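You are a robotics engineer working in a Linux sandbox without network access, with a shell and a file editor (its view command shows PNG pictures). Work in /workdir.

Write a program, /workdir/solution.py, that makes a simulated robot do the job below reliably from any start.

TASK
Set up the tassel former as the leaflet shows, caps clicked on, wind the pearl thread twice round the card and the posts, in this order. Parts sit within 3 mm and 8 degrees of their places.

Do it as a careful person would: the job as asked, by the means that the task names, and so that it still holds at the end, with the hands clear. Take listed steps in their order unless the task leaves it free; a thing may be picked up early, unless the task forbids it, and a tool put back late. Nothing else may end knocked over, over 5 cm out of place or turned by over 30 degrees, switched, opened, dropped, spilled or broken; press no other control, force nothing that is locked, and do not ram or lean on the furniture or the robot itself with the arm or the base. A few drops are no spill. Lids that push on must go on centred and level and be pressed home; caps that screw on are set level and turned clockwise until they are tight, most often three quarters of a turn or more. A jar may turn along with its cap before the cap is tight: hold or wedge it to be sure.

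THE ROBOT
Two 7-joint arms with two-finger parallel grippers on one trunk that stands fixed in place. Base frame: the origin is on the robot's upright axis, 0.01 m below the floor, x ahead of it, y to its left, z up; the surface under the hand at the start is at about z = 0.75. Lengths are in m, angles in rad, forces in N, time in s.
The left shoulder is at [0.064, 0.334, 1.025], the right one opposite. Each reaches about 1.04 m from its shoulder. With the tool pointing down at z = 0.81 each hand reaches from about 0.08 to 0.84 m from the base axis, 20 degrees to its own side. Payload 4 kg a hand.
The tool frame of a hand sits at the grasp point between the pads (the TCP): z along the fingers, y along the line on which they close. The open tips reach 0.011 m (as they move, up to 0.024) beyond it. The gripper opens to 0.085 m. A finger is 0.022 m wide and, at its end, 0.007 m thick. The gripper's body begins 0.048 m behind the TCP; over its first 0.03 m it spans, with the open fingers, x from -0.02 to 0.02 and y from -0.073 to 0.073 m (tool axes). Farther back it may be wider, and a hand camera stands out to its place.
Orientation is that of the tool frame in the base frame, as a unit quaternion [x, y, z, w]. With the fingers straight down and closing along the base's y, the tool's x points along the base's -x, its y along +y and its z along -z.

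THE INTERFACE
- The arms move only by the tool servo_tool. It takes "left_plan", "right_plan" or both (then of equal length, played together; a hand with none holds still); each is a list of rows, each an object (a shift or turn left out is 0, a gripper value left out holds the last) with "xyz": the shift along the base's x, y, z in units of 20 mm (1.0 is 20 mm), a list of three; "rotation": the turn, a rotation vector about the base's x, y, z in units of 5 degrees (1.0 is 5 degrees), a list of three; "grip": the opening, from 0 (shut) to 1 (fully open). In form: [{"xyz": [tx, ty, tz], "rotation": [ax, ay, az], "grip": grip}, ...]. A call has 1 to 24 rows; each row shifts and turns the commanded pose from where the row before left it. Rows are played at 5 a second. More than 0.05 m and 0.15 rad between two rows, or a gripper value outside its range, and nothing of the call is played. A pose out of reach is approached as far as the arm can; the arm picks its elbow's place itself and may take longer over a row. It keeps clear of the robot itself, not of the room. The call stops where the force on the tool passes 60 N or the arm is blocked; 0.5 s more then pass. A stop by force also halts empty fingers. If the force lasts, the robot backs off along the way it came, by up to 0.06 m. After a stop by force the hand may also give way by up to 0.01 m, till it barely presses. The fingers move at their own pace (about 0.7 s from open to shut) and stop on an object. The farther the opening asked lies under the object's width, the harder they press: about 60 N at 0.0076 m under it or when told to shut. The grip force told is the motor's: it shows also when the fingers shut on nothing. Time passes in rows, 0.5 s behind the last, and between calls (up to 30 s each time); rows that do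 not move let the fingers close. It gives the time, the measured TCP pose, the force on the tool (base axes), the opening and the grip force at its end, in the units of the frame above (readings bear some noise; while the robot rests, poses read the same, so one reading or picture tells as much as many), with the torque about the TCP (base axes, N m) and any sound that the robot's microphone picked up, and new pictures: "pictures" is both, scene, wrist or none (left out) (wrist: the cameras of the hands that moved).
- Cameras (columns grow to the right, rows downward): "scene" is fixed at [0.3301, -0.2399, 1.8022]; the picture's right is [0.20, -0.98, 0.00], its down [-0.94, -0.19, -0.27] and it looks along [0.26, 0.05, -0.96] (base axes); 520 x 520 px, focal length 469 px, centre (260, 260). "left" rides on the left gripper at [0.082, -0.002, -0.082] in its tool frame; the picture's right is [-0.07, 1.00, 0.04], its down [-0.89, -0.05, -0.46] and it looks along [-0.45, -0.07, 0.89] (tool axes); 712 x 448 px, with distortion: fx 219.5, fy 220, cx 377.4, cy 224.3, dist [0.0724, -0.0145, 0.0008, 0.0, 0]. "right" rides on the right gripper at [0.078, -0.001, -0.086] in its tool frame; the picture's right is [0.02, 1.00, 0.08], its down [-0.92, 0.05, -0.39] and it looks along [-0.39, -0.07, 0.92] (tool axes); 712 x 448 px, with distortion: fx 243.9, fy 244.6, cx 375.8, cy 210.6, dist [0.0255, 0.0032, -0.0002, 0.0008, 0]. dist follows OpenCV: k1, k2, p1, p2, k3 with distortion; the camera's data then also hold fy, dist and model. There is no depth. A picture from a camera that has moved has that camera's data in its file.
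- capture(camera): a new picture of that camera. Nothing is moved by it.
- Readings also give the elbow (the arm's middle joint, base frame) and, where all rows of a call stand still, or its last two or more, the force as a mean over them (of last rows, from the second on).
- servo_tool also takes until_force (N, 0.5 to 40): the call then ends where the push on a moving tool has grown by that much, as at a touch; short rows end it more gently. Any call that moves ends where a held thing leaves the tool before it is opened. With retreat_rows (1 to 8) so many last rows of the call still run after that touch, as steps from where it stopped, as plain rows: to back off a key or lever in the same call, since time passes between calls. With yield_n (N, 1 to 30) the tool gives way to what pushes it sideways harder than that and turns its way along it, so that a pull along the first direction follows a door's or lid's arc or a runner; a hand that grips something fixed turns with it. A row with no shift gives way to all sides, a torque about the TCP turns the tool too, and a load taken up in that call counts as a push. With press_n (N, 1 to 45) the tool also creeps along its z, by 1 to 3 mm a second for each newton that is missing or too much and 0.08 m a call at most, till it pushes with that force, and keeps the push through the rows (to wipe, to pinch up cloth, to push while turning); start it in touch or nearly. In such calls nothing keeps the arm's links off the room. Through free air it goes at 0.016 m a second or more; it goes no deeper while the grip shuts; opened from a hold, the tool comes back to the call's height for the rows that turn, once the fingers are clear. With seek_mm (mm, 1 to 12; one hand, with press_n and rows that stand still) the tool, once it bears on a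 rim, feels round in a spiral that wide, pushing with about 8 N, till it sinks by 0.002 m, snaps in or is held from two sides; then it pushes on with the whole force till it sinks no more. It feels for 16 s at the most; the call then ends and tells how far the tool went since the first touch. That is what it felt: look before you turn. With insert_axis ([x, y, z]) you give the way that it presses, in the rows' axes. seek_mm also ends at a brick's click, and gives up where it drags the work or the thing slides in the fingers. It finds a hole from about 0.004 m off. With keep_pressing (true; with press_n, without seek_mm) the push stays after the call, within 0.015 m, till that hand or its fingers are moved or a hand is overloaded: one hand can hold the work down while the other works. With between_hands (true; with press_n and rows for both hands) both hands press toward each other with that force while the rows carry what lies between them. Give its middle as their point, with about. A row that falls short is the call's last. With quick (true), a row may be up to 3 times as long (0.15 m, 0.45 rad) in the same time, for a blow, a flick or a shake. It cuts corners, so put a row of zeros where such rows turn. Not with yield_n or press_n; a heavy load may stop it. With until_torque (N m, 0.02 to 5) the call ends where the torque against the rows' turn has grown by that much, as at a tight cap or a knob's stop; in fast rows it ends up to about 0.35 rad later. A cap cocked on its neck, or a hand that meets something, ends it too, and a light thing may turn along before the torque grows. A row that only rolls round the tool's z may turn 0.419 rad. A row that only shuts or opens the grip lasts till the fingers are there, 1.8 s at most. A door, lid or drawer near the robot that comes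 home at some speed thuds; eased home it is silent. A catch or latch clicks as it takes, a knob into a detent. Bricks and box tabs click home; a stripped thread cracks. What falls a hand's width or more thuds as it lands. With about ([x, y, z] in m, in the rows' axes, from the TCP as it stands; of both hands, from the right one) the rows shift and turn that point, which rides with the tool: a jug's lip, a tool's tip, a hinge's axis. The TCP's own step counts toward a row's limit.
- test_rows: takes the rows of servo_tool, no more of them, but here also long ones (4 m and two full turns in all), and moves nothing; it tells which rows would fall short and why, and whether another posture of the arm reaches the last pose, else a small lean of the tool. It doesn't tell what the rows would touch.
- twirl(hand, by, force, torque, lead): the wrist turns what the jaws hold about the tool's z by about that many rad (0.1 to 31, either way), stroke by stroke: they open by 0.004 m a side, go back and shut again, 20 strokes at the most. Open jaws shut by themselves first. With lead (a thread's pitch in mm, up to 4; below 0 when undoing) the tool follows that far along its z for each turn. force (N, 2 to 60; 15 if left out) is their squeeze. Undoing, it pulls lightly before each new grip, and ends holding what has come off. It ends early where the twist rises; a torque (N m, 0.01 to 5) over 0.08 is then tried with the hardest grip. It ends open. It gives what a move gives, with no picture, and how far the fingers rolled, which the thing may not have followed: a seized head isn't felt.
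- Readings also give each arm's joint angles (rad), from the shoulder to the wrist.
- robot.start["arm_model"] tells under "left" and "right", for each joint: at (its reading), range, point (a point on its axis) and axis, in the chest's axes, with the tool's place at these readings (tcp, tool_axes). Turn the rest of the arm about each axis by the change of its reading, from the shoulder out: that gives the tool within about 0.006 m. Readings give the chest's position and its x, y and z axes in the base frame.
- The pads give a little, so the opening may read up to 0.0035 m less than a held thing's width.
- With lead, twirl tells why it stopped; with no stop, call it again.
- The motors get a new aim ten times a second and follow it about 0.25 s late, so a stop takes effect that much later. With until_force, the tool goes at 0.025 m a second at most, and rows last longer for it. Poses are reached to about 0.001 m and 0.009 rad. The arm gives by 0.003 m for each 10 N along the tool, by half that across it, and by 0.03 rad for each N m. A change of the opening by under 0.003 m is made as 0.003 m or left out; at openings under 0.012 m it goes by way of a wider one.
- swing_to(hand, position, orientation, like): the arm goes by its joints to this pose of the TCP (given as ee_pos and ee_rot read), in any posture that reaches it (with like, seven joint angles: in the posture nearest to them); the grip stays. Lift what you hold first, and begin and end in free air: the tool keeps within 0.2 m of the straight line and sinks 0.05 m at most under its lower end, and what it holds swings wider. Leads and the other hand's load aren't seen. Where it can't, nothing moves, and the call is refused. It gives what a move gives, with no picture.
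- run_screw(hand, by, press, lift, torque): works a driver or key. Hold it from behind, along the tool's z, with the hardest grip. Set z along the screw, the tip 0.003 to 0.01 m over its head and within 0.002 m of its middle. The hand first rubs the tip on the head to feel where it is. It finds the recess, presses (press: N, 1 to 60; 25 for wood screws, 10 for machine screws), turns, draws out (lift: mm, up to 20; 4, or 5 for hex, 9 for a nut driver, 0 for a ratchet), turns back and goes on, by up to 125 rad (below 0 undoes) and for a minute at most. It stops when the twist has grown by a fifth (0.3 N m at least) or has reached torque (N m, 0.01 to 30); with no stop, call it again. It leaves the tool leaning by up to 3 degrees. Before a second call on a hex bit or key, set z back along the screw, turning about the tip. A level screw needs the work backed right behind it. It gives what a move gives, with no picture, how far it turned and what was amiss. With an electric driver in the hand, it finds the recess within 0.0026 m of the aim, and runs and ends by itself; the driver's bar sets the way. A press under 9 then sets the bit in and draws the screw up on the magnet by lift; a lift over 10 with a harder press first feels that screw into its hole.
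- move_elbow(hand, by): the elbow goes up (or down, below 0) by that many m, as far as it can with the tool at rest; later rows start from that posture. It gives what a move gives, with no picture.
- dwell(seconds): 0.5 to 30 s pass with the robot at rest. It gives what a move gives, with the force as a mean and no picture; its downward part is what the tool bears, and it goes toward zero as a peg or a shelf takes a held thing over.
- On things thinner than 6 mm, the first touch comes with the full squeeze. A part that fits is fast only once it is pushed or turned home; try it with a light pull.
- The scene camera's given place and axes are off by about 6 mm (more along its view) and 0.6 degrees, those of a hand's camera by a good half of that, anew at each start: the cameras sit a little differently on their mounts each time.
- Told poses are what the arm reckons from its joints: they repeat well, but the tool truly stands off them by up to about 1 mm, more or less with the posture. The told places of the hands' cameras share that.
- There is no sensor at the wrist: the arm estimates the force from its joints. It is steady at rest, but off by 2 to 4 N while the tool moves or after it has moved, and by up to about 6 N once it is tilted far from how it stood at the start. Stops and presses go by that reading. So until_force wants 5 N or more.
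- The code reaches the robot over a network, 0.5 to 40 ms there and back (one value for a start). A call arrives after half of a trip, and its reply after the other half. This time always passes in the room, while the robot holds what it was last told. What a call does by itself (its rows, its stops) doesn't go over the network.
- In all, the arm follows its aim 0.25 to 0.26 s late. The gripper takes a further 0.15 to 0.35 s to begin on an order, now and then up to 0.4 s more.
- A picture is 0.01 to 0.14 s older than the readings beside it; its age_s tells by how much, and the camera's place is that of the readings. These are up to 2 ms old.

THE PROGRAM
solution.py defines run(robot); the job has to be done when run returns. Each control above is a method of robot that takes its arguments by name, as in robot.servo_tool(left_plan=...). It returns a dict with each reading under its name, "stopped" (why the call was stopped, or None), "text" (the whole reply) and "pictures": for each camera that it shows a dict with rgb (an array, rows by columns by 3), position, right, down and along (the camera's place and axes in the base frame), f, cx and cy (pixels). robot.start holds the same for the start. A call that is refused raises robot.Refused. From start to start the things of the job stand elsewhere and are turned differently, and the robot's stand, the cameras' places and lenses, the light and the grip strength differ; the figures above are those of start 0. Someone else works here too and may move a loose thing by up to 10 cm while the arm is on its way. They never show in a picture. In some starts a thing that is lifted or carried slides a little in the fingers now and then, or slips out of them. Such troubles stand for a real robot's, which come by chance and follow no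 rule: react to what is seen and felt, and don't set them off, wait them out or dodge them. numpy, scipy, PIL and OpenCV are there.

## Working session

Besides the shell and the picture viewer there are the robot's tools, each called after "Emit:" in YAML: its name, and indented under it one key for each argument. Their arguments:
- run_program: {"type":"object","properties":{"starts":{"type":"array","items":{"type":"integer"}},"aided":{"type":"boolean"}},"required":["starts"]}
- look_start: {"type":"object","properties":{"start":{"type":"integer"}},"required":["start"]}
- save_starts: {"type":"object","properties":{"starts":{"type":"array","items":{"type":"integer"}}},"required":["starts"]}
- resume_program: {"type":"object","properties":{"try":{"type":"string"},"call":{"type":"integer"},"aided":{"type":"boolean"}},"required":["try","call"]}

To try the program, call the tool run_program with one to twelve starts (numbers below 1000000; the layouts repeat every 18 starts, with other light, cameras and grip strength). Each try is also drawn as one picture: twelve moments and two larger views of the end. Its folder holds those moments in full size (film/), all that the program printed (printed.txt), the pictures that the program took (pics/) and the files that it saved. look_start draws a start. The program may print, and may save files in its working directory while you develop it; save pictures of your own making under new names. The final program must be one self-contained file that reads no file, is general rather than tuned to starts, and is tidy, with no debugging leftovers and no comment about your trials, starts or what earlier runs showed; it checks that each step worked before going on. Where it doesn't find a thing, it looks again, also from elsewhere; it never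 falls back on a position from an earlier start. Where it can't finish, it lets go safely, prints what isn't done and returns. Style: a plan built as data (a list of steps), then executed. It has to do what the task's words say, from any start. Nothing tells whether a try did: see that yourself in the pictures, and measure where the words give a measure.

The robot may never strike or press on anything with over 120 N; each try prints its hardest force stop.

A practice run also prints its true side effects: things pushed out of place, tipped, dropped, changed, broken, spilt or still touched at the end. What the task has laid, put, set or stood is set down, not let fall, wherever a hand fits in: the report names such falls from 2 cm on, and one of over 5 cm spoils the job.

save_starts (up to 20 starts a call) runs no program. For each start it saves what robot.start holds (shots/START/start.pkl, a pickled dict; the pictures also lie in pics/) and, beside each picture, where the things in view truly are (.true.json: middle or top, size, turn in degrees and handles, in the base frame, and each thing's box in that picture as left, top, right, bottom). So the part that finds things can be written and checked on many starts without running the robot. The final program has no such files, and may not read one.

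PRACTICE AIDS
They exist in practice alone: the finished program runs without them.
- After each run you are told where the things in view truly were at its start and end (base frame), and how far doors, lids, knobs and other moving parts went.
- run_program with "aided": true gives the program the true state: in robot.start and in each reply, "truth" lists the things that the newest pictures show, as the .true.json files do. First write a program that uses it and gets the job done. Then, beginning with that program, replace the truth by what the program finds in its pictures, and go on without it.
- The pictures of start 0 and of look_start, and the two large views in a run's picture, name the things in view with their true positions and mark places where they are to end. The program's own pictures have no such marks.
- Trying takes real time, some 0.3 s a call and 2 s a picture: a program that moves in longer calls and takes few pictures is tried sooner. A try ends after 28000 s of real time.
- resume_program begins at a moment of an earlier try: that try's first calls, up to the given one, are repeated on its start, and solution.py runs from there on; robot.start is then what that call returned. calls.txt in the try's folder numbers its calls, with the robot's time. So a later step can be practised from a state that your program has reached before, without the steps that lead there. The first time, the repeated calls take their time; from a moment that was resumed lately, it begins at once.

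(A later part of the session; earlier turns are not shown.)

```bash
cd /workdir/src && sed -n 1,330p f_job.py
```

```text
# ---------------------------------------------------------------- the job

# Where the board may be looked for from: the camera's place, heading and lean.
OUTLOOKS = [((0.55, -0.17, 1.15), 0, 26), ((0.5, -0.42, 1.15), 0, 30), ((0.55, 0.08, 1.13), 25, 32)]
# Views of the board, with the camera's place in the board's frame. The first has bare table behind the fingers.
TOUR = {
    "right": [((-0.15, -0.1, 0.29), 0, 38), ((-0.08, 0.14, 0.29), -15, 30), ((-0.03, 0.02, 0.29), 80, 25),
              ((-0.03, -0.28, 0.3), 65, 32), ((-0.06, -0.17, 0.3), 0, 34), ((0, -0.04, 0.28), 0, 28)],
    "left": [((-0.15, 0.17, 0.29), 0, 38), ((-0.03, 0.17, 0.29), -75, 42), ((-0.02, 0.3, 0.3), -10, 36),
             ((-0.02, 0.48, 0.33), 0, 36)],
}
FRONT_VIEWS = [(-0.9, 0.45), (-0.9, -0.45)]
# Sideways tries, in mm, when a part meets the rim of its guide.
FEELERS = [(0, 0), (0, 1.1), (0, -1.1), (1.3, 0), (-1.3, 0), (1.1, 1.3), (-1.1, -1.3), (1.1, -1.3), (-1.1, 1.3),
           (0, 2.3), (0, -2.3), (0, 3.5), (0, -3.5), (2.5, 0), (-2.5, 0)]
# Bearings of the bead from the stand, counted on through the turns. The thread comes from the left and
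# behind; it has made two full turns when it runs on in that direction, to the right and a little forward.
WINDING_START, WINDING_END = 90, -90 - 2 * 360


class Job:
    def __init__(self, robot):
        reading = dict(robot.start)
        self.arms = self.right, self.left = Arm(robot, reading, "right"), Arm(robot, reading, "left")
        self.right.other, self.left.other = self.left, self.right
        self.bench = self.lost_at = self.stuck = None
        self.clicked, self.wound = set(), WINDING_START

    # ------------------------------------------------------------ moving

    @staticmethod
    def rest_pose(arm):
        return frame([0.47, arm.side * 0.44 - 0.02, 0.99], attitude(0, 22))

    def is_parked(self, *arms):
        return all(norm(arm.pose - self.rest_pose(arm)) < 0.05 for arm in arms or self.arms)

    def park(self, *arms):
        for arm in arms or self.arms:
            if not self.is_parked(arm):
                self.travel(arm, self.rest_pose(arm), FULLY_OPEN)

    def travel(self, arm, goal, gap=None, step=0.035):
        """Go up, across and down to the goal, as low and as straight as the things in the way allow."""
        if not arm.part and (arm.twisted or np.isinf(arm.strain(arm.pose[None], 0.06)[0])):
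            arm.go(raised(arm.pose, WORK_HEIGHT + 0.25 - arm.pose[2, 3]), 0.02, until_force=20)
            arm.swing(self.rest_pose(arm))
        start, carried = arm.pose, arm.boxes() + arm.boxes(gap)
        if arm.part:
            carried = arm.boxes() + arm.part.shape.placed(arm.hold)
        obstacles = self.bench.obstacles(arm.part) + arm.other.placed()
        aside = np.cross(Z, (goal - start)[:3, 3])
        levels = self.bench.table + np.arange(0.05, 0.33, 0.015)
        drawbacks = levels + (norm(aside) > 0.15 and not arm.part) * (levels < self.bench.table + 0.15)
        ends = []
        for pose in (start, goal):
            above = np.array([pose] + [raised(pose, max(level - pose[2, 3], 0)) for level in levels])
            ends.append(above[np.isfinite(arm.strain(arm.eased(above[1:]), 0.04)).cumprod().cumsum()])
        routes = []
        for i, detour in sorted(itertools.product(range(len(levels)), span(0.12, 0.04)),
                                key=lambda choice: drawbacks[choice[0]] + 0.8 * abs(choice[1])):
            up, over = ends[0][i], ends[1][i]
            middle = (up + over)[:3, 3] / 2 + detour * unit(aside)
            middle[2] = max(middle[2], levels[i])
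            via = frame(middle, attitude(*(arm.angles(up) + arm.angles(over)) / 2))
            way = arm.eased(np.array([up] + arm.between(up, via, 0.012) + arm.between(via, over, 0.012)))
            if np.isfinite(arm.strain(way, 0.06)).all():
                routes.append((min(clearance(way, carried, obstacles).min(),
                                   clearance(way, carried, self.bench.ground()).min() - 0.012), up, via, over))
                if routes[-1][0] > 0.013:
                    break
        room, up, via, over = max(routes, key=lambda route: round(route[0], 3), default=(0, None, None, None))
        if room < 0.002:
            stash("noway", arm=arm.name, goal=goal, gap=gap)  #DEV
            raise Trouble(f"there is no free way for the {arm.name} hand")
        slow = min(step, 0.02)
        legs = [(up, slow), (up, 1), (via, step), (over, step), (over, 1), (goal, slow)]
        if gap and gap > arm.gap + 0.004 and norm(up - start) > 0.004:
            arm.move([legs.pop(0)])
        arm.move(legs, gap)

    def look_from(self, arm, choices, keep_free=()):
        """A picture from the best of the choices (drawback, camera's place, heading, lean), or None."""
        poses = np.array([arm.aimed(*choice[1:]) for choice in choices])
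        room = clearance(poses, arm.boxes(FULLY_OPEN),
                         [*self.bench.obstacles(), *self.bench.ground(), *arm.other.placed(), *keep_free])
        costs = np.where(room > 0.025, [choice[0] for choice in choices] + arm.strain(poses, -0.05), np.inf)
        if not np.isfinite(costs.min()):
            return None
        self.travel(arm, poses[costs.argmin()], FULLY_OPEN)
        return arm.look()

    def look_round(self, place, height, directions):
        """Pictures of a place from above it, each from a slope (ahead, left) as the nearer arm sees it."""
        arm = self.left if place[1] > 0.1 else self.right
        self.park(arm.other)
        straight, views = bearing(place - arm.shoulder), []
        for ahead, left in directions:
            choices = [(3 * abs(back) + 10 * more + abs(swerve) / 60,
                        place + (height + more) * carry(turn(Z, straight + swerve), [ahead - back, left, 1]),
                        straight + swerve, 15 - 0.7 * np.arctan(ahead - back) / DEG)
                       for back in (-0.4, -0.2, 0, 0.2, 0.4, 0.7) for more in (0, 0.03, 0.06, 0.1, 0.14)
                       for swerve in span(45, 15)]
            views.append(self.look_from(arm, choices))
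        if not any(views):
            raise Trouble("the hand cannot get its camera there")
        return [view for view in views if view]

    def watch(self, arm, descent):
        """Bring the hand's camera to where it sees the stand and the other hand's part from the side."""
        stand, holder, choices = self.bench.stand, arm.other, []
        skin, gripper = carry(holder.pose @ holder.hold, holder.part.shape.skin), holder.placed()
        top = max(skin[:, 2].mean() - stand[2, 3] + 0.025, 0.165)
        for distance, height, lean, turned in lattice(np.arange(0.18, 0.4, 0.03), np.arange(0.17, 0.35, 0.02),
                                                      (50, 56, 62, 68, 74), range(10, 101, 10)):
            direction = bearing(stand[:3, 0]) - arm.side * turned
            heading, eye = np.clip(direction, -50, 50), stand[:3, 3] + carry(turn(Z, direction), [-distance, 0, height])
            top_in_sight = height - distance * np.cos((direction - heading) * DEG) * np.tan((76 - lean) * DEG)
            if top < top_in_sight < top + 0.045 and abs(direction - heading) < 36:
                aslant = abs(wrap(direction - bearing(holder.pose[:3, 1]), 180))
                drawback = aslant / 15 if holder.part.kind == "card" else abs(aslant - 28) / 35
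                drawback += 8 * (distance + height) + (lean - 50) / 60 + 0.3 / (0.05 + in_sight(eye, skin, gripper))
                choices.append((drawback, eye, heading, lean))
        view = self.look_from(arm, choices, holder.placed(raised(holder.pose, -descent - 0.01)))
        if view is None:
            raise Trouble("there is no place to watch the stand from")
        note("watch", carry(inv(stand) @ arm.pose, arm.eye), arm.angles(arm.pose), in_sight(carry(arm.pose, arm.eye), skin, gripper))  #DEV
        return view

    # ------------------------------------------------------------ looking

    def tour(self, arm, finger_views=None):
        """Pictures of this arm's half of the work; a list given is filled with pictures of the fingers."""
        views = []
        for eye, heading, lean in TOUR[arm.name]:
            view = self.look_from(arm, [(30 * abs(back), carry(self.bench.board, eye) - back * X, heading,
                                         lean + 150 * back) for back in span(0.12, 0.03)])
            if view and finger_views == []:
                arm.grip(0.02)
                finger_views += [copy.copy(view), arm.look()]
            views += [view] if view else []
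        return views

    def survey(self):
        """Find the board, the stand, the leaflet and the parts, and learn the cameras' errors."""
        for arm in (self.left, self.right):
            arm.swing(self.rest_pose(arm))
        for eye, heading, lean in OUTLOOKS:
            self.right.go(self.right.aimed(eye, heading, lean), 0.04)
            outlook = self.right.look()
            bench = self.bench = Bench.discover(outlook)
            if bench:
                break
        else:
            raise Trouble("the board with the stand is not to be seen")
        fingers = []
        views = [outlook] + self.tour(self.right, fingers)
        bench.calibrate(views, fingers, known=False)
        if not bench.find_leaflet(views):
            raise Trouble("the leaflet is not to be seen")
        stash("survey", views)  #DEV
        note("stand", versus("stand", bench.stand), "scale", bench.scale, self.right.camera.mount[:3, 3] / MM)  #DEV
        # The card shows only its edge from up here: its holder counts as filled until it is looked at closely.
        bench.parts.append(Part("card", bench.shapes["card"], raised(bench.holders()[2][0], 32 * bench.k)))
        for kind in ("post", "post", "cap", "cap", "collar", "collar"):
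            part = bench.search(views, kind, bench.board[:3, 3], 0.42, POSTURES[kind][:1])
            note("survey", kind, bench.last[:5], part and versus(kind, part.pose))  #DEV
            bench.parts += [part] if part else []
        self.park(self.right)
        fingers = []
        views = self.tour(self.left, fingers)
        seen_by_left = copy.copy(bench)
        seen_by_left.calibrate(views, fingers, known=True)
        self.left.correct((bench.board - seen_by_left.board)[:3, 3])
        note("offset", self.left.offset / MM)  #DEV
        bead = bench.search(views, "bead", carry(bench.board, [0.1, 0.42, 0]), 0.4, POSTURES["bead"])
        note("survey bead", bench.last[:5], bead and versus("bead", bead.pose))  #DEV
        bench.parts += [bead] if bead else []
        self.park(self.left)

    def hunt(self, kind):
        """Look for a part that is not where it was: near where it went missing, then everywhere."""
        bench, overhead = self.bench, [(-0.35, 0.35), (-0.35, -0.35), (0.05, 0)]

        def looks():
            if self.lost_at is not None:
                place, self.lost_at = np.r_[self.lost_at[:2], bench.table], None
                yield self.look_round(place, 0.31, overhead), place, 0.25
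            for arm in self.arms:
                self.park(arm.other)
                yield self.tour(arm), carry(bench.board, [0, 0.2 * arm.side + 0.1, 0]), 0.5
            place = carry(bench.board, np.array([-40, -OTHER_THINGS - 50, -10]) * bench.k)
            yield self.look_round(place, 0.31, overhead), place, 0.3

        for views, middle, reach in looks():
            stash("hunt " + kind, views, middle=middle, reach=reach)  #DEV
            part = bench.search(views, kind, middle, reach, POSTURES[kind])
            note("hunt", kind, bench.last[:6], part and versus(kind, part.pose))  #DEV
            if part:
                bench.parts.append(part)
                return

    def inspect(self, part):
        """Look closely at how a part lies now."""
        bench = self.bench
        directions = [(-0.4, 0.55), (-0.4, -0.55)] + [(0.5, 0)] * (part.kind in ("cap", "card"))
        for _ in range(3):
            views = self.look_round(part.place, 0.17, directions)
            stash("inspect " + part.kind, views, part)  #DEV
            bench.parts.remove(part)
            bench.prepare(views, part.kind)
            postures = POSTURES[part.kind]
            if part.kind != "cap":
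                postures = [posture for posture in postures[:3] if abs(posture[0][2, 2] - abs(part.pose[2, 2])) < 0.75]
            merit, pose = bench.fit(views, part.shape, part.place, postures or POSTURES[part.kind])
            note("inspect", part.kind, bench.last, versus(part.kind, pose))  #DEV
            if merit < SURE or part.flat:
                other = bench.search(views, part.kind, part.place, 0.14, POSTURES[part.kind])
                note(" search", bench.last[:5], other and versus(part.kind, other.pose))  #DEV
                if other and (other.merit > merit + 0.1 or merit < FOUND):
                    merit, pose = other.merit, other.pose
            show("inspect", views[:2], part.shape, pose)  #DEV
            if not bench.is_found(merit, pose):
                self.lost_at = part.place
                raise Trouble(f"the {part.kind} is not where it was")
            skin, moved = carry(pose, part.shape.skin), norm(pose[:3, 3] - part.place)
            sunk = min(bench.floor(skin).min(), bench.board[2, 3]) - skin[:, 2].min()
            part.merit, part.pose = merit, raised(pose, max(sunk, 0))
            bench.parts.append(part)
            if moved < 0.025:
                break
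        if part.kind == "bead":
            self.wound = self.bead_bearing(part)
        return views

    def register(self, views):
        """Find the stand anew in the first picture, and bring the other pictures in line with it."""
        bench, main = self.bench, views[0]
        mounted = [(part.shape, inv(bench.stand) @ part.pose) for part in bench.parts
                   if part.seat is not None and part.kind == "post"]
        others = [box for part in bench.parts if part.seat is None or part.kind != "post" for box in part.boxes]
        for view in views:
            view.expect("green", others + bench.leaflet)

        def state(x):
            return nudged(bench.stand, [*x[:3], 0, 0, x[3]]), nudged(bench.board, [*x[4:6], x[2], 0, 0, x[6]])

        def sightings(view, pose, stand, board):
            things = [(bench.shapes["stand"], stand), (bench.shapes["board"], board)]
            things += [(shape, stand @ local) for shape, local in mounted]
            return [(view, shape, inv(pose) @ where) for shape, where in things]

        stand, board = state(settle(lambda x: sightings(main, main.pose, *state(x)),
                                    [0.003, 0.003, 0.0001, 0.02, 0.003, 0.003, 0.01], (6, 4, 2.5, 1.5)))
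        note(" register", versus("stand", stand), [support([v], bench.shapes["stand"], stand[None])[0] for v in views])  #DEV
        if support(views, bench.shapes["stand"], stand[None])[0] < FOUND:
            bench.rediscover(views)
            raise Trouble("the stand is not where it was")
        bench.board = board
        bench.put_stand(stand)
        for view in views[1:]:
            shift = settle(lambda x: sightings(view, nudged(view.pose, x), stand, board),
                           spread(1, 1, 1, 0.15, 0.15, 0.15))
            view.told = nudged(view.pose, shift) @ inv(view.camera.mount)

    def measure_hold(self, arm, views):
        """See how the held part sits in the fingers."""
        part = arm.part
        part.pose = arm.pose @ arm.hold
        stash("held " + part.kind, views, part)  #DEV
        self.register(views)
        self.bench.prepare(views, part.kind, part)
        axes = arm.pose[:3, :3]
        grip = arm.pose @ frame((tip_reach(arm.gap) - 0.008) * Z)
        slides = lattice(span(6, 2), [0], span(6, 3), [0], span(12, 2 if part.kind in ("post", "card") else 6), [0])
        if part.kind == "cap":
            slides = slides[slides[:, 4] == 0]
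        poses = nudged(grip, slides * spread(1, 1, 1, 1, 1, 1), axes) @ inv(grip) @ part.pose
        doubt = spread(1.2, 0.3, 1.2, 0.3, 1.5, 0.3)
        unlikely = 0.09 * np.tanh(norm(slides * [1, 1, 1, 0, 0.5, 0], axis=1) / 6)
        part.pose = refine(views, part.shape, climb(views, part.shape, poses, doubt, axes, unlikely), doubt, axes)
        note(" held", (inv(arm.pose) @ part.pose - arm.hold)[:3, 3] / MM, Rotation.from_matrix((inv(arm.pose) @ part.pose @ inv(arm.hold))[:3, :3]).as_rotvec() / DEG, versus(part.kind, part.pose), [support([view], part.shape, part.pose[None])[0] for view in views])  #DEV
        show("held", views, part.shape, part.pose)  #DEV
        arm.hold = inv(arm.pose) @ part.pose

    # ------------------------------------------------------------ taking and setting down

    def reach(self, part, grasp, views):
        """Bring the open fingers round the part, after a last look at it from just above."""
        arm = grasp.arm
        self.travel(arm, raised(grasp.pick, 0.04), grasp.opening)
        close = arm.look()
        self.bench.prepare([close], part.kind, part)
        hold = inv(grasp.pick) @ part.pose
        level = spread(0.7, 0.7, 0.01, 0.01, 0.01, 0.01 if part.kind in ROUND else 1)
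        part.pose = refine([close] + views[-1:], part.shape, part.pose, level)
        note(" over", versus(part.kind, part.pose), support([close], part.shape, part.pose[None]))  #DEV
        show("over", [close], part.shape, part.pose)  #DEV
        if support([close], part.shape, part.pose[None])[0] < -0.15:
            raise Trouble(f"the {part.kind} is no longer under the hand")
        goal = part.pose @ inv(hold)
        if arm.go(goal, 0.005, until_force=7):
            if arm.pose[2, 3] - goal[2, 3] > 0.002:
                raise Trouble(f"the fingers met something on their way to the {part.kind}")
            arm.go(raised(arm.pose, 0.0007))

    def touch(self, arm, pose, beyond, gap=None):
        """Lower the fingertips gently to the pose and a little beyond; gives how far over it they came to rest."""
        self.travel(arm, raised(pose, 0.035), gap)
        arm.move([(raised(pose, 0.005), 0.005), (raised(pose, -beyond), 0.001)], until_force=7)
        note(" touch", (arm.pose - pose)[:3, 3] / MM, arm.read("ft_force"))  #DEV
        if arm.pose[2, 3] > pose[2, 3] + 0.006:
            raise Trouble("the fingers met something on their way down")
        return arm.pose[2, 3] - pose[2, 3]

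    def scoop(self, card, grasp):
        """Lift the overhanging end of a lying card on one finger, till the card is in line with the pads."""
        arm, way = grasp.arm, scoop_way(self.bench, card.pose, grasp.pick)
        higher = self.touch(arm, way[0], 0.008, grasp.opening) + 0.0007
        arm.move([(raised(pose, higher), 0.004) for pose in way])
        card.pose = arm.pose @ inv(grasp.pick) @ card.pose

    def pick(self, part, grasp, views):
        """Take the part and lift it a little."""
        arm = grasp.arm
        part.misses += 1
        self.park(arm.other)
        if part.flat:
```

```bash
cd /workdir/src && sed -n 331,800p f_job.py
```

```text
            self.scoop(part, grasp)
        else:
            self.reach(part, grasp, views)
        arm.grip(grasp.width - 0.004)
        note(" gap", arm.gap / MM, grasp.width / MM)  #DEV
        if not max(0.4 * grasp.width, grasp.width - 0.003) < arm.gap < grasp.width + 0.0022:
            arm.grip(grasp.opening)
            raise Trouble(f"the fingers did not get the {part.kind} properly")
        arm.part, arm.width, arm.origin, arm.hold = part, grasp.width, part.pose, inv(arm.pose) @ part.pose
        arm.hold[1, 3] = 0
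        arm.go(raised(arm.pose, 0.03), 0.01)

    @staticmethod
    def release(arm, rise):
        part, arm.part = arm.part, None
        part.pose = arm.pose @ arm.hold
        arm.grip(max(arm.gap + 0.007, 0.012))
        arm.move([(raised(arm.pose, 0.02), 0.008), (raised(arm.pose, rise), 0.02)])

    def set_down(self, arm, put):
        self.travel(arm, raised(put, 0.03), step=0.012 if arm.part.kind == "bead" else 0.03)
        arm.move([(raised(put, 0.006), 0.005), (raised(put, -0.003), 0.0015)], until_force=5)
        self.release(arm, 0.06)

    def push(self, part):
        """Push a part to a better place. Tells whether there was a way."""
        found = plan_push(self.bench, self.arms, part)
        if not found:
            return False
        arm, start, shift, lead = found
        note(" push", arm.name, carry(inv(self.bench.board) @ start, [-0.008, 0, tip_reach(0)]) / self.bench.k, arm.angles(start)[:2], shift / MM, lead / MM)  #DEV
        self.park(arm.other)
        arm.grip(0)
        tips = carry(start, lattice(span(0.008, 0.008), span(0.005, 0.005), [tip_reach(0)]))
        if part.flat and tips[:, 2].min() < self.bench.floor(tips).max() + 0.003:
            start = raised(start, self.touch(arm, start, 0.005) + 0.0003)
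            arm.go(start)
        elif self.touch(arm, start, 0) > 0.003:
            raise Trouble(f"the fingers met something beside the {part.kind}")
        arm.go(frame(shift) @ start, 0.01, until_force=7 if part.flat else 10)
        note(" pushed", (arm.pose - start)[:3, 3] / MM, arm.read("ft_force"))  #DEV
        part.pose = frame(unit(shift) * max(norm((arm.pose - start)[:3, 3]) - lead, 0)) @ part.pose
        arm.move([(frame(-0.003 * unit(shift)) @ raised(arm.pose, 0.003), 0.01), (raised(arm.pose, 0.035), 0.01)],
                 until_force=20)
        return True

    def slide(self, card):
        """Slide a card toward the board's edge with the fingertips. Tells whether there was a way."""
        found = plan_slide(self.bench, self.arms, card)
        if not found:
            return False
        arm, gap, pressed, way = found
        note(" slide", arm.name, gap, pressed, (inv(self.bench.board) @ way)[[0, len(way) // 2, -1], :3, 3] / self.bench.k, arm.angles(way[[0, len(way) // 2, -1]])[:, :2], len(way))  #DEV
        self.park(arm.other)
        higher, under = self.touch(arm, way[0], 0.008, gap) + 0.0003, inv(way[0]) @ card.pose
        if pressed:
            for pose in way:
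                onward = (pose - arm.pose)[:3, 3]
                arm.go(raised(pose, -onward[2]), 0.003, press_n=9, insert_axis=[0, 0, -1])
                note(" slid", (arm.pose - pose)[:3, 3] / MM, arm.read("ft_force"))  #DEV
                if arm.read("ft_force")[:2] @ unit(onward[:2]) < -7:
                    break
        else:
            arm.move([(raised(pose, higher), 0.005) for pose in way], until_force=6)
            note(" led", (arm.pose - way[-1])[:3, 3] / MM, arm.read("ft_force"), arm.reading["stopped"])  #DEV
        card.pose = raised(arm.pose, -higher) @ under
        arm.go(raised(arm.pose, 0.02), 0.005, until_force=20)
        arm.grip(gap + 0.006)
        return True

    def make_room(self, card):
        """Move a cap away from a fallen card. Tells whether there was one."""
        near = [cap for cap in self.bench.loose("cap") if norm(cap.place - card.place) < ROOM_FOR_CARD]
        if near:
            grasp = self.fetch("cap", lambda cap: plan_to_spot(self.bench, self.arms, cap) if cap in near else None)
            self.set_down(grasp.arm, grasp.put)
        return bool(near)

    def dislodge(self, part):
        """Get a part that the fingers cannot take to lie better; then look whether the stand went along."""
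        bench, means = self.bench, [self.push]
        if part.flat:
            skin = carry(part.pose, part.shape.skin)
            propped = np.abs(skin[:, 2] - bench.board[2, 3]).max() > 0.006
            means = [self.push, self.make_room] if propped else [self.slide, self.make_room, self.push]
            means *= bool(bench.floor(skin).max() > bench.table)
        part.misses += 1
        if not any(move(part) for move in means):
            raise Trouble(f"the fingers cannot get at the {part.kind}")
        self.register(self.look_round(carry(bench.stand, 0.065 * Z), 0.14, FRONT_VIEWS[::-1]))

    def fetch(self, kind, plan):
        """Take a part by the grasp that plan(part) gives; where that is awkward, first move the part."""
        bench = self.bench
        for _ in range(10):
            if self.stuck:
                (part, views), self.stuck = self.stuck, None
            else:
                if all(part.misses > 1 and part.merit < SURE for part in bench.loose(kind)):
                    self.hunt(kind)
                if not bench.loose(kind):
                    raise Trouble(f"no loose {kind} is to be seen")
                part = min(bench.loose(kind), key=lambda part: part.misses + getattr(plan(part), "cost", 9))
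                views = self.inspect(part)
            stash("plan " + kind, views, part)  #DEV
            grasp = direct = plan(part)
            if not direct or not (part.laid or part.upright):
                grasp = cheapest(filter(None, [direct, plan_to_spot(bench, self.arms, part)]))
            if grasp is None:
                self.dislodge(part)
                continue
            note(" plan", grasp is direct, grasp.arm.name, grasp.cost, part.flat or grasp.arm.angles(grasp.pick), grasp.end_lean, grasp.opening / MM, grasp.short)  #DEV
            self.pick(part, grasp, views)
            if grasp is direct:
                return grasp
            self.set_down(grasp.arm, grasp.put)
            part.misses, part.laid = 0, True
        raise Trouble(f"the {kind} does not come to lie as needed")

    def recover(self):
        """After a trouble: put back what is still held, and get both hands up."""
        for arm in self.arms:
            with contextlib.suppress(Trouble):
                if arm.holding and arm.part.kind != "bead":
                    back = arm.origin @ inv(arm.hold)
                    self.travel(arm, raised(back, 0.03))
                    if arm.part.kind in ("post", "card") and arm.origin[2, 2] > 0.9:
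                        self.lower(arm, back, FEELERS, 0.018)
            with contextlib.suppress(Trouble):
                if arm.holding:
                    arm.go(raised(arm.pose, self.bench.table - arm.pose[2, 3]), 0.002, until_force=5)
                    self.release(arm, 0.06)
            with contextlib.suppress(Trouble):
                if arm.part:
                    self.bench.parts.remove(arm.part)
                    self.lost_at, arm.part = arm.pose[:3, 3], None
                if arm.pose[2, 3] < WORK_HEIGHT + 0.12:
                    arm.go(raised(arm.pose, 0.05), 0.015)

    # ------------------------------------------------------------ building

    def seat_goal(self, arm, side):
        """The tool pose at which the held part is in its seat."""
        part = arm.part
        seat, now = seat_pose(self.bench, part.kind, side), arm.pose @ arm.hold
        if part.kind in ROUND:
            level = Rotation.align_vectors(Z, now[:3, 2])[0].as_matrix()
            return frame(seat[:3, 3], level @ now[:3, :3]) @ inv(arm.hold)
        alike = [seat @ turn(axis, 180) for axis in (0 * Z, X, Y, Z)]
        return min(alike, key=lambda pose: norm(pose[:3, :3] - now[:3, :3])) @ inv(arm.hold)

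    def line_up(self, arm, side, side_view=None):
        """Hold the part over its seat, by what both cameras see; gives the tool pose at the seat."""
        hover = HANDLING[arm.part.kind].hover * self.bench.k
        for _ in range(4):
            self.measure_hold(arm, [arm.look(), side_view or arm.other.look()])
            goal, side_view = self.seat_goal(arm, side), None
            over, skin = arm.eased(raised(goal, hover)[None])[0], carry(arm.hold, arm.part.shape.skin)
            if norm(carry(over, skin) - carry(arm.pose, skin), axis=1).max() < 0.003:
                break
            arm.go(over, 0.005)
        return goal

    def lower(self, arm, goal, feelers, entry, short=0):
        """Lower the held part along its guide, feeling for the way in. Tells whether it got there."""
        legs = [(entry - 0.008, 0.002), (short + 0.004, 0.005), (short or -0.003, 0.002)]
        for shift in feelers:
            aim = frame(self.bench.stand[:3, :2] @ shift * MM) @ goal
            arm.go(raised(aim, entry + 0.003), 0.003)
            for force in (6, 10, 15):
                left = arm.pose[2, 3] - goal[2, 3]
                arm.move([(raised(aim, left), 1)] + [(raised(aim, height), step) for height, step in legs
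                                                     if height < left], until_force=force)
                left = arm.pose[2, 3] - goal[2, 3]
                note(" lower", shift, force, "left", left / MM, "entry", entry / MM, (arm.pose - aim)[:2, 3] / MM, arm.read("ft_force"))  #DEV
                if left < short + 0.0045:
                    return True
                if left > entry - 0.005:
                    break
            arm.go(raised(arm.pose, max(entry + 0.007 - left, 0.003)), 0.005)
        return False

    @staticmethod
    def press(arm, top):
        """Press on a cap from above with the shut fingertips, till it is heard to click."""
        axes, lean = arm.pose[:3, :3], arm.angles(arm.pose)[1]
        touch = frame(top - axes @ [-min(0.6 * lean, 7.5) * MM, 0, tip_reach(0)], axes)
        arm.grip(0)
        for depth in (0.018, 0.028, 0.04):
            arm.go(raised(touch, 0.008), 0.008)
            arm.go(raised(touch, -depth), 0.003, until_force=40)
            note(" press", arm.clicked, (arm.pose - touch)[:3, 3] / MM, arm.read("ft_force"), str(arm.reading["stopped"])[:20])  #DEV
            arm.go(raised(arm.pose, depth + 0.008), 0.008)
            if arm.clicked:
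                break

    def mount(self, kind, side):
        """Bring a part of this kind to its seat."""
        bench = self.bench
        grasp = self.fetch(kind, lambda part: plan_to_seat(bench, self.arms, part, side))
        arm, hover, entry = grasp.arm, HANDLING[kind].hover * bench.k, HANDLING[kind].entry * bench.k
        self.travel(arm, raised(grasp.put, hover - grasp.short), step=0.03)
        side_view, arm.clicked = self.watch(arm.other, hover), False
        for feelers in (FEELERS[:1], FEELERS[:5], FEELERS):
            if self.lower(arm, self.line_up(arm, side, side_view), feelers, entry, grasp.short):
                break
            arm.go(raised(self.seat_goal(arm, side), hover), 0.005)
            side_view = None
        else:
            raise Trouble(f"the {kind} does not go into its place")
        arm.part.seat = side
        self.release(arm, max(bench.stand[2, 3] + 0.185 - arm.pose[2, 3], 0.03))
        if kind == "cap" and not arm.clicked:
            self.press(arm, carry(seat_pose(bench, kind, side), 10 * bench.k * Z))
        if kind == "cap" and arm.clicked:
            self.clicked.add(side)

    def is_seated(self, kind, side):
        """Look whether a part of this kind is in the seat; note one that is stuck on the way there."""
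        bench = self.bench
        put = [part for part in bench.parts if (part.kind, part.seat) == (kind, side)]
        part = Part(kind, bench.shapes[kind], seat_pose(bench, kind, side))
        bench.parts.append(part)
        try:
            views = self.look_round(part.place, 0.14, FRONT_VIEWS)
            bench.parts = [other for other in bench.parts if other not in put]
            stash("seated " + kind, views, part, side=side)  #DEV
            self.register(views)
        finally:
            bench.parts.remove(part)
        bench.prepare(views, kind)
        seat, doubt = seat_pose(bench, kind, side), spread(0.8, 0.8, 0.8, 1, 1, 1)
        heights = np.arange(0, HANDLING[kind].entry + 3, 1.5) * bench.k
        poses = np.array([raised(seat, height) for height in heights])
        rough = climb(views, part.shape, poses, doubt, unlikely=0.12 * (heights > 0))
        part.pose = refine(views, part.shape, rough, doubt)
        note(" SEATED", kind, versus(kind, part.pose), (part.pose - seat)[:3, 3] / MM, support(views, part.shape, part.pose[None]))  #DEV
        show("seated", views, part.shape, part.pose)  #DEV
        merit, high = support(views, part.shape, part.pose[None])[0], part.pose[2, 3] - seat[2, 3] > 0.003
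        there = merit > 0.25
        if kind == "card":
            there, high = (high and merit > SURE, True) if bench.gap_is_open(views) else (merit > 0.2, False)
            note(" gap", bench.last)  #DEV
        if not there:
            self.lost_at = part.place if put else self.lost_at
            return False
        bench.parts.append(part)
        if high or kind == "cap" and side not in self.clicked:
            self.stuck = part, views
            return False
        part.pose, part.seat = seat, side
        return True

    # ------------------------------------------------------------ winding

    def bead_bearing(self, bead):
        return self.wound + wrap(bearing(carry(inv(self.bench.stand), bead.place)) - self.wound)

    def bead_is_round(self):
        return any(self.bead_bearing(bead) < WINDING_END + 20 for bead in self.bench.loose("bead"))

    def wind(self):
        """Lead the bead clockwise round the former at the card's height, and lay it down beside it."""
        bench, arm = self.bench, self.right
        if self.bead_is_round():
            return
        grasp = self.fetch("bead", lambda bead: cheapest(grasps(bench, arm, bead, 0, 0)))
        bead, axes = arm.part, attitude(bearing(bench.stand[:3, 0]), 25)
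        bearings, places = winding_way(self.wound, min(self.wound - 1, WINDING_END))
        self.travel(arm, frame(carry(bench.stand, places[0]) - axes @ arm.hold[:3, 3], axes), step=0.012)
        if abs(wrap(self.wound)) > 50:  # from behind the former, the gripper hides the stand
            self.register([arm.look()])
        poses = [frame(place - axes @ arm.hold[:3, 3], axes) for place in carry(bench.stand, places)]
        for start in range(1, len(poses), 12):
            self.wound = bearings[start:start + 12].mean()
            arm.move([(pose, 0.02) for pose in poses[start:start + 12]])
            note(" wind", self.wound, arm.gap / MM, arm.read("ft_force"))  #DEV
        self.wound = bearings[-1]
        for end in (104, 112, 120, 128):
            onward = frame(bench.stand[:3, 3], bench.board[:3, :3]) @ turn(Z, -end)
            spots = carry(onward, lattice([0.092, 0.1, 0.108], [0], [8.6 * bench.k]))
            laid = with_put(bench, bead, grasp._replace(cost=0, end_lean=38), spots, range(-15, 46, 15), 0.05)
            if laid.cost < 1.3:
                break
        note(" lay", end, laid.cost, (inv(bench.stand) @ laid.put)[:3, 3], arm.angles(laid.put))  #DEV
        self.set_down(arm, laid.put)

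    def is_wound(self):
        """Look whether the bead lies beyond the second turn, the thread crosses the card and the caps are on."""
        bench = self.bench
        if not self.bead_is_round():
            return False
        self.inspect(bench.loose("bead")[0])
        views = self.look_round(carry(bench.stand, 0.065 * Z), 0.14, FRONT_VIEWS)
        tops = self.look_round(carry(bench.stand, 0.13 * Z), 0.14, FRONT_VIEWS[:1])
        stash("wound", views + tops)  #DEV
        self.register(views + tops)
        show("wound", views + tops, bench.shapes["stand"], bench.stand, lift=0.05)  #DEV
        caps = []
        for cap in (part for part in bench.parts if part.kind == "cap" and part.seat is not None):
            bench.prepare(tops, "cap", cap)
            pose = climb(tops, cap.shape, cap.pose[None], spread(1, 1, 1, 1, 1, 1))
            caps.append(support(tops, cap.shape, pose[None])[0])
        note(" WOUND", self.bead_bearing(bench.loose("bead")[0]), caps, bench.strands(views), bench.last)  #DEV
        return self.bead_is_round() and bench.strands(views) > 0 and min(caps) > FOUND


class Step(NamedTuple):
    aim: str
    do: Callable
    check: Callable
    arguments: tuple = ()


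PLAN = [
    Step("find the things", Job.survey, Job.is_parked),
    Step("right post in its socket", Job.mount, Job.is_seated, ("post", -1)),
    Step("left post in its socket", Job.mount, Job.is_seated, ("post", 1)),
    Step("collar on the right post", Job.mount, Job.is_seated, ("collar", -1)),
    Step("collar on the left post", Job.mount, Job.is_seated, ("collar", 1)),
    Step("card in the grooves", Job.mount, Job.is_seated, ("card", 0)),
    Step("cap clicked on the right post", Job.mount, Job.is_seated, ("cap", -1)),
    Step("cap clicked on the left post", Job.mount, Job.is_seated, ("cap", 1)),
    Step("thread wound twice round the finished former", Job.wind, Job.is_wound),
    Step("hands clear", Job.park, Job.is_parked),
]
TRIES = 6


def attempt(job, step, action, times=1):
    """Run one of a step's actions; after each trouble, make things safe. Gives its result, or None."""
    for _ in range(times):
        try:
            return action(job, *step.arguments)
        except (Trouble, ValueError) as trouble:
            print(f"{step.aim}: {trouble}")
            job.recover()
    return None


def run(robot):
    job = Job(robot)
    for number, step in enumerate(PLAN):
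        note("==", step.aim); stash("step %d" % number)  #DEV
        for _ in range(TRIES):
            attempt(job, step, step.do)
            if attempt(job, step, step.check, times=3):
                break
        else:
            if job.bench:
                attempt(job, PLAN[-1], Job.park)
            print("Not done:", "; ".join(step.aim for step in PLAN[number:-1]))
            return
    print("The former is set up and the thread is wound twice round it.")
```

```bash
cd /workdir/src && cat c_bench.py
```

```text
# ---------------------------------------------------------------- what is on the table

def spread(x, y, z, about_x, about_y, about_z):
    return np.array([x * MM, y * MM, z * MM, about_x * DEG, about_y * DEG, about_z * DEG])


# The ways in which each kind of part can lie, each with the turn after which it looks the same.
POSTURES = {
    "post": [(np.eye(4), 180), (turn(Y, 90), 360), (turn(X, 90), 360)],
    "collar": [(np.eye(4), 180), (turn(Y, 90), 180), (turn(X, 90), 180)],
    "card": [(np.eye(4), 180), (turn(Y, 90), 180), (turn(X, 90), 180), (turn(Y, 14), 360)],
    "cap": [(np.eye(4), 1), (turn(Y, 90), 360), (turn(Y, 125), 360), (turn(Y, 155), 360), (turn(Y, 180), 1)],
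    "bead": [(turn(Y, 90), 180)],
}
FOUND, SURE = 0.3, 0.55
# How far right of the board's middle the things that are not of this job begin, in mm.
OTHER_THINGS = 430
# How much room it may take to get a fallen card up again.
ROOM_FOR_CARD = 0.14


def find_board(view, middle, reach, scales, blockers=()):
    view.expect("felt", blockers)
    return find_rectangle(view, middle, reach, (0.116, 0.236), span(30, 1.5), scales, 0.004)


def find_stand(view, middle, reach, scale, blockers=()):
    view.expect("green", blockers)
    merit, top, _ = find_rectangle(view, middle + 0.012 * Z, reach, (0.05, 0.07), span(88, 2), [scale], 0.002)
    return merit, raised(top, -0.012)


class Part:
    def __init__(self, kind, shape, pose, merit=0):
        self.kind, self.shape, self.pose, self.merit = kind, shape, pose, merit
        self.seat, self.misses, self.laid = None, 0, False

    @property
    def place(self):
        return self.pose[:3, 3]

    @property
    def upright(self):
        return self.pose[2, 2] > 0.9

    @property
    def flat(self):
        return self.kind == "card" and abs(self.pose[2, 0]) > 0.55

    @property
    def boxes(self):
        return self.shape.placed(self.pose)


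class Bench:
    """The board, the stand and the parts, as far as they have been seen."""

    def __init__(self, board, stand, scale):
        self.board, self.stand, self.parts, self.leaflet = board, stand, [], []
        self.resize(scale)

    def resize(self, scale):
        self.scale, self.k, self.shapes = scale, scale * MM, make_shapes(scale)

    @classmethod
    def discover(cls, view):
        """A first idea of the board and the stand from one picture, or None."""
        middle = view.ground(view.camera.centre, WORK_HEIGHT)
        merit, board, scale = find_board(view, middle, 0.35, np.arange(0.87, 1.1, 0.02))
        if merit < 0.65:
            return None
        merit, stand = find_stand(view, board[:3, 3], 0.12, scale)
        return cls(board, stand, scale) if merit > SURE else None

    def rediscover(self, views):
        """Find the board and the stand again, either of which may have been moved."""
        boards = [find_board(view, self.board[:3, 3], 0.1, [self.scale], self.leaflet) for view in views]
        merit, stand = max((find_stand(view, self.stand[:3, 3], 0.16, self.scale, self.leaflet) for view in views),
                           key=first)
        if merit > FOUND:
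            self.board = max(boards, key=first)[1]
            self.put_stand(stand)

    def calibrate(self, views, finger_views, known):
        """Learn the camera's mounting error and colours, and where its arm finds the board and the stand."""
        camera, pad = views[0].camera, pad_shape()
        doubt = [0.002] * 3 + [1e-5] * 5 if known else [0.01, 0.01, 0.015, 0.03, 0.01, 0.01, 0.03, 0.04]
        doubt = np.r_[spread(4, 4, 4, 0.4, 0.4, 0.4), doubt]

        def state(x):
            return (nudged(camera.mount, x[:6]), nudged(self.board, [*x[6:9], 0, 0, x[9]]),
                    nudged(self.stand, [*x[6:8] + x[10:12], x[8], 0, 0, x[12]]))

        def layout(x):
            mount, board, stand = state(x)
            size = np.diag([1 + x[13]] * 3 + [1])
            things = [(view, self.shapes[name], pose @ size) for view in views
                      for name, pose in ((edges, board), ("stand", stand))]
            things += [(view, pad, view.tool @ np.diag([1, side, 1, 1]) @ frame([0, view.gap / 2, tip_reach(view.gap)]))
                       for view in with_fingers for side in (-1, 1)]
            return [(view, shape, inv(view.told @ mount) @ pose) for view, shape, pose in things]

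        for edges, with_fingers, reaches in (("felt", [], (20, 14, 10, 7)), ("board", [], (5, 4, 3, 2)),
                                             ("board", finger_views, (12, 8, 5, 3, 2, 1.5))):
            for view in views:
                view.expect(None)
            x = settle(layout, doubt, reaches)
            camera.mount, self.board, self.stand = state(x)
            self.resize(self.scale * (1 + x[13]))

        def tone_at(points):
            tones = [view.read(view.tone, carry(self.board, points * self.k)) for view in views]
            return np.median(np.concatenate([tone[seen] for tone, seen in tones]), 0)

        camera.white = tone_at(np.r_[lattice([-150, -180], span(250, 25), [-10]),
                                     lattice(span(100, 25), [-290, -265, 265], [-10])])
        camera.felt = (tone_at(lattice(span(100, 20), [-100, 110, 140, 170, 200], [0])) - camera.white)[1:]

    @property
    def table(self):
        return self.board[2, 3] - 10 * self.k

    def on_board(self, middle, half):
        return self.board @ frame(np.array(middle) * self.k), np.array(half) * self.k

    def holders(self):
        return self.shapes["board"].placed(self.board)[1:]

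    def find_leaflet(self, views):
        """Note where the leaflet leans, so that the hands keep off it. Tells whether it was seen."""
        shape = leaflet_shape()
        for view in views:
            view.expect(shape.colour)
        poses = np.array([self.board @ frame([x, y, -10 * self.k]) @ turn(Z, yaw) @ turn(Y, -55)
                          for x, y, yaw in lattice(np.arange(0.11, 0.26, 0.007), span(0.12, 0.01), span(8, 4))])
        doubt = spread(5, 5, 0.5, 0.2, 0.2, 2)
        pose = climb(views, shape, poses, doubt)
        self.leaflet = shape.placed(refine(views, shape, pose, doubt))[:1]
        return support(views, shape, pose[None])[0] > FOUND / 2

    def loose(self, kind):
        return [part for part in self.parts if part.kind == kind and part.seat is None]

    def solids(self, but=None):
        """Everything that stands on the table or on the board, as boxes."""
        parts = [box for part in self.parts if part is not but for box in part.boxes]
        return parts + self.holders() + self.shapes["stand"].placed(self.stand) + self.leaflet

    def obstacles(self, but=None):
        """The solids, the room under the mounted caps, and the table right of the work, where other things lie."""
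        eaves = [(pose @ frame(-0.04 * Z), half + [0.002, 0.002, 0.04]) for part in self.parts
                 if part.kind == "cap" and part.seat is not None and part is not but for pose, half in part.boxes]
        edge = OTHER_THINGS + max([0] + [self.astray(part.place) + 60 for part in self.parts])
        return self.solids(but) + eaves + [self.on_board((0, -edge - 270, 70), (400, 270, 90))]

    def astray(self, place):
        """How many mm a place lies within the part of the table where the other things are."""
        return -carry(inv(self.board), place)[1] / self.k - OTHER_THINGS

    def is_found(self, merit, pose):
        """Whether a fit is good enough; among the other things, which are not known, it has to be better."""
        return merit > FOUND and (merit > SURE or self.astray(pose[:3, 3]) < 0)

    def ground(self, wider=0):
        """The table and the board as boxes, the board wider by some mm."""
        return [self.on_board((0, 0, -30), (900, 1200, 20)), self.on_board((0, 0, -5), (120 + wider, 240 + wider, 5))]

    def put_stand(self, pose):
        """Take the stand, with what is mounted on it, to be at this pose."""
        for part in self.parts:
            if part.seat is not None:
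                part.pose = pose @ inv(self.stand) @ part.pose
        self.stand = pose

    def free_spots(self, part):
        """Level places with room around them, on the board and in front of it."""
        spots = carry(self.board, np.r_[lattice([-175, -215], span(200, 40), [-10]),
                                        lattice(span(60, 30), [140, 170], [0])] * self.k)
        spots = spots[spots[:, 1] < 0.08]
        for card in self.loose("card"):
            spots = spots[card.upright | (norm(spots - card.place, axis=1) > ROOM_FOR_CARD + 0.03)]
        if part.kind == "bead":
            middle = self.stand[:3, 3]
            spots = spots[np.argsort(-unit(spots - middle) @ (part.place - middle))[:8]]
        room = clearance(np.array([frame(spot) for spot in spots]), [(np.eye(4), 0.02 * Z)], self.obstacles(part))
        return spots[room >= min(0.07, room.max())]

    def floor(self, points, wider=0):
        """The height of the table, the board, a holder or the stand under each point."""
        height = np.full(points.shape[:-1], self.table)
        for pose, half in self.ground(wider)[1:] + self.holders() + self.shapes["stand"].placed(self.stand):
            over = (np.abs((points - pose[:3, 3]) @ pose[:3, :2]) < half[:2]).all(-1)
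            height[over] = pose[2, 3] + half[2]
        return height

    def rested(self, shape, poses):
        """The poses lowered onto what is under them, and tipped where the shape would tip."""
        arms = carry(poses, shape.skin) - poses[:, None, :3, 3]
        slopes = np.r_[[[0, 0]], [[s * np.cos(t), s * np.sin(t)] for s in (0.1, 0.2, 0.3, 0.42)
                                  for t in np.arange(12) * np.pi / 6]]
        needed = (self.floor(carry(poses, 0.92 * shape.skin)) - arms[..., 2])[..., None] - arms[..., :2] @ slopes.T
        heights = needed.max(1)
        best = (heights + 0.002 * norm(slopes, axis=1)).argmin(1)
        out = poses.copy()
        tips = Rotation.from_rotvec(np.c_[slopes[best, 1], -slopes[best, 0], 0 * best]).as_matrix()
        out[:, :3, :3], out[:, 2, 3] = tips @ poses[:, :3, :3], heights[np.arange(len(best)), best]
        return out

    def prepare(self, views, kind, but=None):
        """Make the pictures ready for a search for this kind of part."""
        colour = self.shapes[kind].colour
        alike = [box for part in self.parts if part is not but and part.shape.colour == colour for box in part.boxes]
        if colour == "wood":
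            alike += self.holders() + self.shapes["stand"].placed(self.stand)[1:]
            alike += [self.on_board((side * 116, 0, -5), (3.7, 240, 5)) for side in (-1, 1)]
            alike += [self.on_board((0, side * 236, -5), (120, 3.7, 5)) for side in (-1, 1)]
        for view in views:
            view.expect(colour, self.solids(but), alike, self.ground()[1:])

    def spots(self, views, shape, posture, middle, reach):
        """Places near middle where the pictures agree on the colour at the height of such a part."""
        cell = 0.003
        ticks = span(reach, cell)
        plane = lattice(ticks, ticks, [0]) + middle * [1, 1, 0]
        plane[:, 2] = np.minimum(self.floor(plane), self.board[2, 3] + 15 * self.k)
        size = np.ptp(carry(posture, shape.skin), axis=0)
        layers = []
        for level in (0.45, 0.8) if size[2] > 0.06 else (0.75,):
            readings = [view.read(view.match, plane + level * size[2] * Z) for view in views]
            count = sum(seen for _, seen in readings)
            layers.append((sum(match * seen for match, seen in readings) - 0.2) / (count + 0.5))
        plan = np.clip(np.min(layers, 0) + 0.3, 0, 1).reshape(len(ticks), -1) ** 2
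        wide = ndimage.grey_opening(ndimage.grey_closing(plan, 4), int((min(size[:2]) + 0.03) / cell))
        plan = np.maximum(plan - ndimage.grey_dilation(wide, 7), 0)
        blobs = ndimage.gaussian_filter(plan, max(size[:2].mean() / 3, 0.006) / cell)
        peaks = np.flatnonzero((blobs == ndimage.maximum_filter(blobs, 9)) & (blobs > 0.008))
        return plane[peaks[np.argsort(-blobs.ravel()[peaks])]]

    def guesses(self, shape, place, posture, reach, step):
        """Poses in which the shape could rest near this place, and how far off each may be."""
        lie, period = posture
        size, ticks = np.ptp(carry(lie, shape.skin), axis=0), span(reach, step)
        poses = np.array([frame(place + shift) @ turn(Z, yaw) @ lie for shift in lattice(ticks, ticks, [0])
                          for yaw in np.arange(0, period, 30 if size[:2].max() < 0.03 else 12)])
        if size[2] > 0.06:
            leaning = lie[2, 2] < 1
            feet = self.floor(carry(poses, shape.skin[:, 2].min() * Z[None])[:, 0] if leaning else place[None])
            poses[:, 2, 3] = np.minimum(feet, self.board[2, 3] + 15 * self.k * leaning) - shape.skin[:, 2].min()
            return poses, spread(2, 2, 0.7, 1.5, 1.5, 8) * (1 + leaning)
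        uneven = np.ptp(self.floor(carry(poses, shape.skin))) > 0
        tipping = (0.2 if uneven else 0.06) / size.max()
        return self.rested(shape, poses), spread(2, 2, 1, tipping, tipping, 6)

    def fit(self, views, shape, place, postures):
        """How well the pictures bear out the shape near this place, and its best pose."""
        def afloat(pose):
            return min(abs(carry(pose, shape.skin)[:, 2].min() - self.floor(pose[None, :3, 3])[0]), 0.005)

        results = []
        for posture in postures:
            poses, doubt = self.guesses(shape, place, posture, 0.007, 0.0035)
            pose = refine(views, shape, climb(views, shape, poses, doubt), doubt / 2)
            if posture[1] > 1:
                turned = nudged(pose, np.arange(0, posture[1], 15)[:, None] * spread(0, 0, 0, 0, 0, 1))
                pose = refine(views, shape, climb(views, shape, turned, doubt / 3), doubt / 2)
            if shape is self.shapes["post"] and pose[2, 2] < 0.9:
                either_way = np.array([pose, pose @ turn(X, 180)])
                pose = either_way[support(views, self.shapes["pin"], either_way).argmax()]
            results.append((support(views, shape, pose[None])[0], pose))
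        self.last = [round(r[0], 2) for r in results]  #DEV
        return max(results, key=lambda result: result[0] - 30 * afloat(result[1]) * (shape.colour == "red"))

    def search(self, views, kind, middle, reach, postures):
        """The part of this kind near middle that is not known yet and shows best, or None."""
        self.prepare(views, kind)
        shape, rough = self.shapes[kind], []

        def is_new(place):
            return ((self.astray(place) < 0 or self.astray(middle) > 0)
                    and all(norm(place - part.place) > 0.012 for part in self.parts if part.kind == kind))

        for posture in postures:
            for spot in list(filter(is_new, self.spots(views, shape, posture[0], middle, reach)))[:14]:
                poses = self.guesses(shape, spot, posture, 0.012 if kind in ("collar", "card") else 0.004, 0.004)[0]
                merit = support(views, shape, poses)
                rough.append((merit.max(), poses[merit.argmax(), :3, 3], posture))
        rough = sorted((guess for guess in rough if is_new(guess[1])), key=first, reverse=True)
        results = [self.fit(views, shape, place, [posture]) for merit, place, posture in rough[:3]
                   if merit > rough[0][0] - 0.2]
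        merit, pose = max((result for result in results if is_new(result[1][:3, 3])), key=first, default=(0, None))
        self.last = [round(r[0], 2) for r in results] + [round(r[0], 2) for r in rough]  #DEV
        return Part(kind, shape, pose, merit) if self.is_found(merit, pose) else None

    def gap_is_open(self, views):
        """Whether the stand's green shows between the posts, where the card's lower end belongs."""
        gap = carry(self.stand, lattice([0], span(8, 2), np.arange(53, 60)) * self.k)
        self.last = [np.mean(view.read(view.likeness("green"), gap)[0] > 0) for view in views]  #DEV
        return np.mean([view.read(view.likeness("green"), gap)[0] > 0 for view in views]) > 0.04

    def strands(self, views):
        """How many strands of the thread are seen to pass in front of both posts, above the collars."""
        heights, counts = np.arange(41, 112, 0.5), {-1: [], 1: []}
        for view, side, y in itertools.product(views, counts, (21, 24, 27, 30, 33)):
            line = carry(self.stand, lattice([-15], side * y + span(1.5, 0.75), heights) * self.k)
            blue = view.read(view.rgb, line)[0][:, 2].reshape(-1, len(heights)).mean(0)
            ridges = ndimage.white_tophat(np.log(blue), 40)
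            peaks = signal.find_peaks(ridges, height=max(0.3, 0.45 * ridges.max()), prominence=0.08)[0]
            counts[side].append(len(peaks))
        self.last = counts  #DEV
        return min(sorted(seen)[-2] for seen in counts.values())
```

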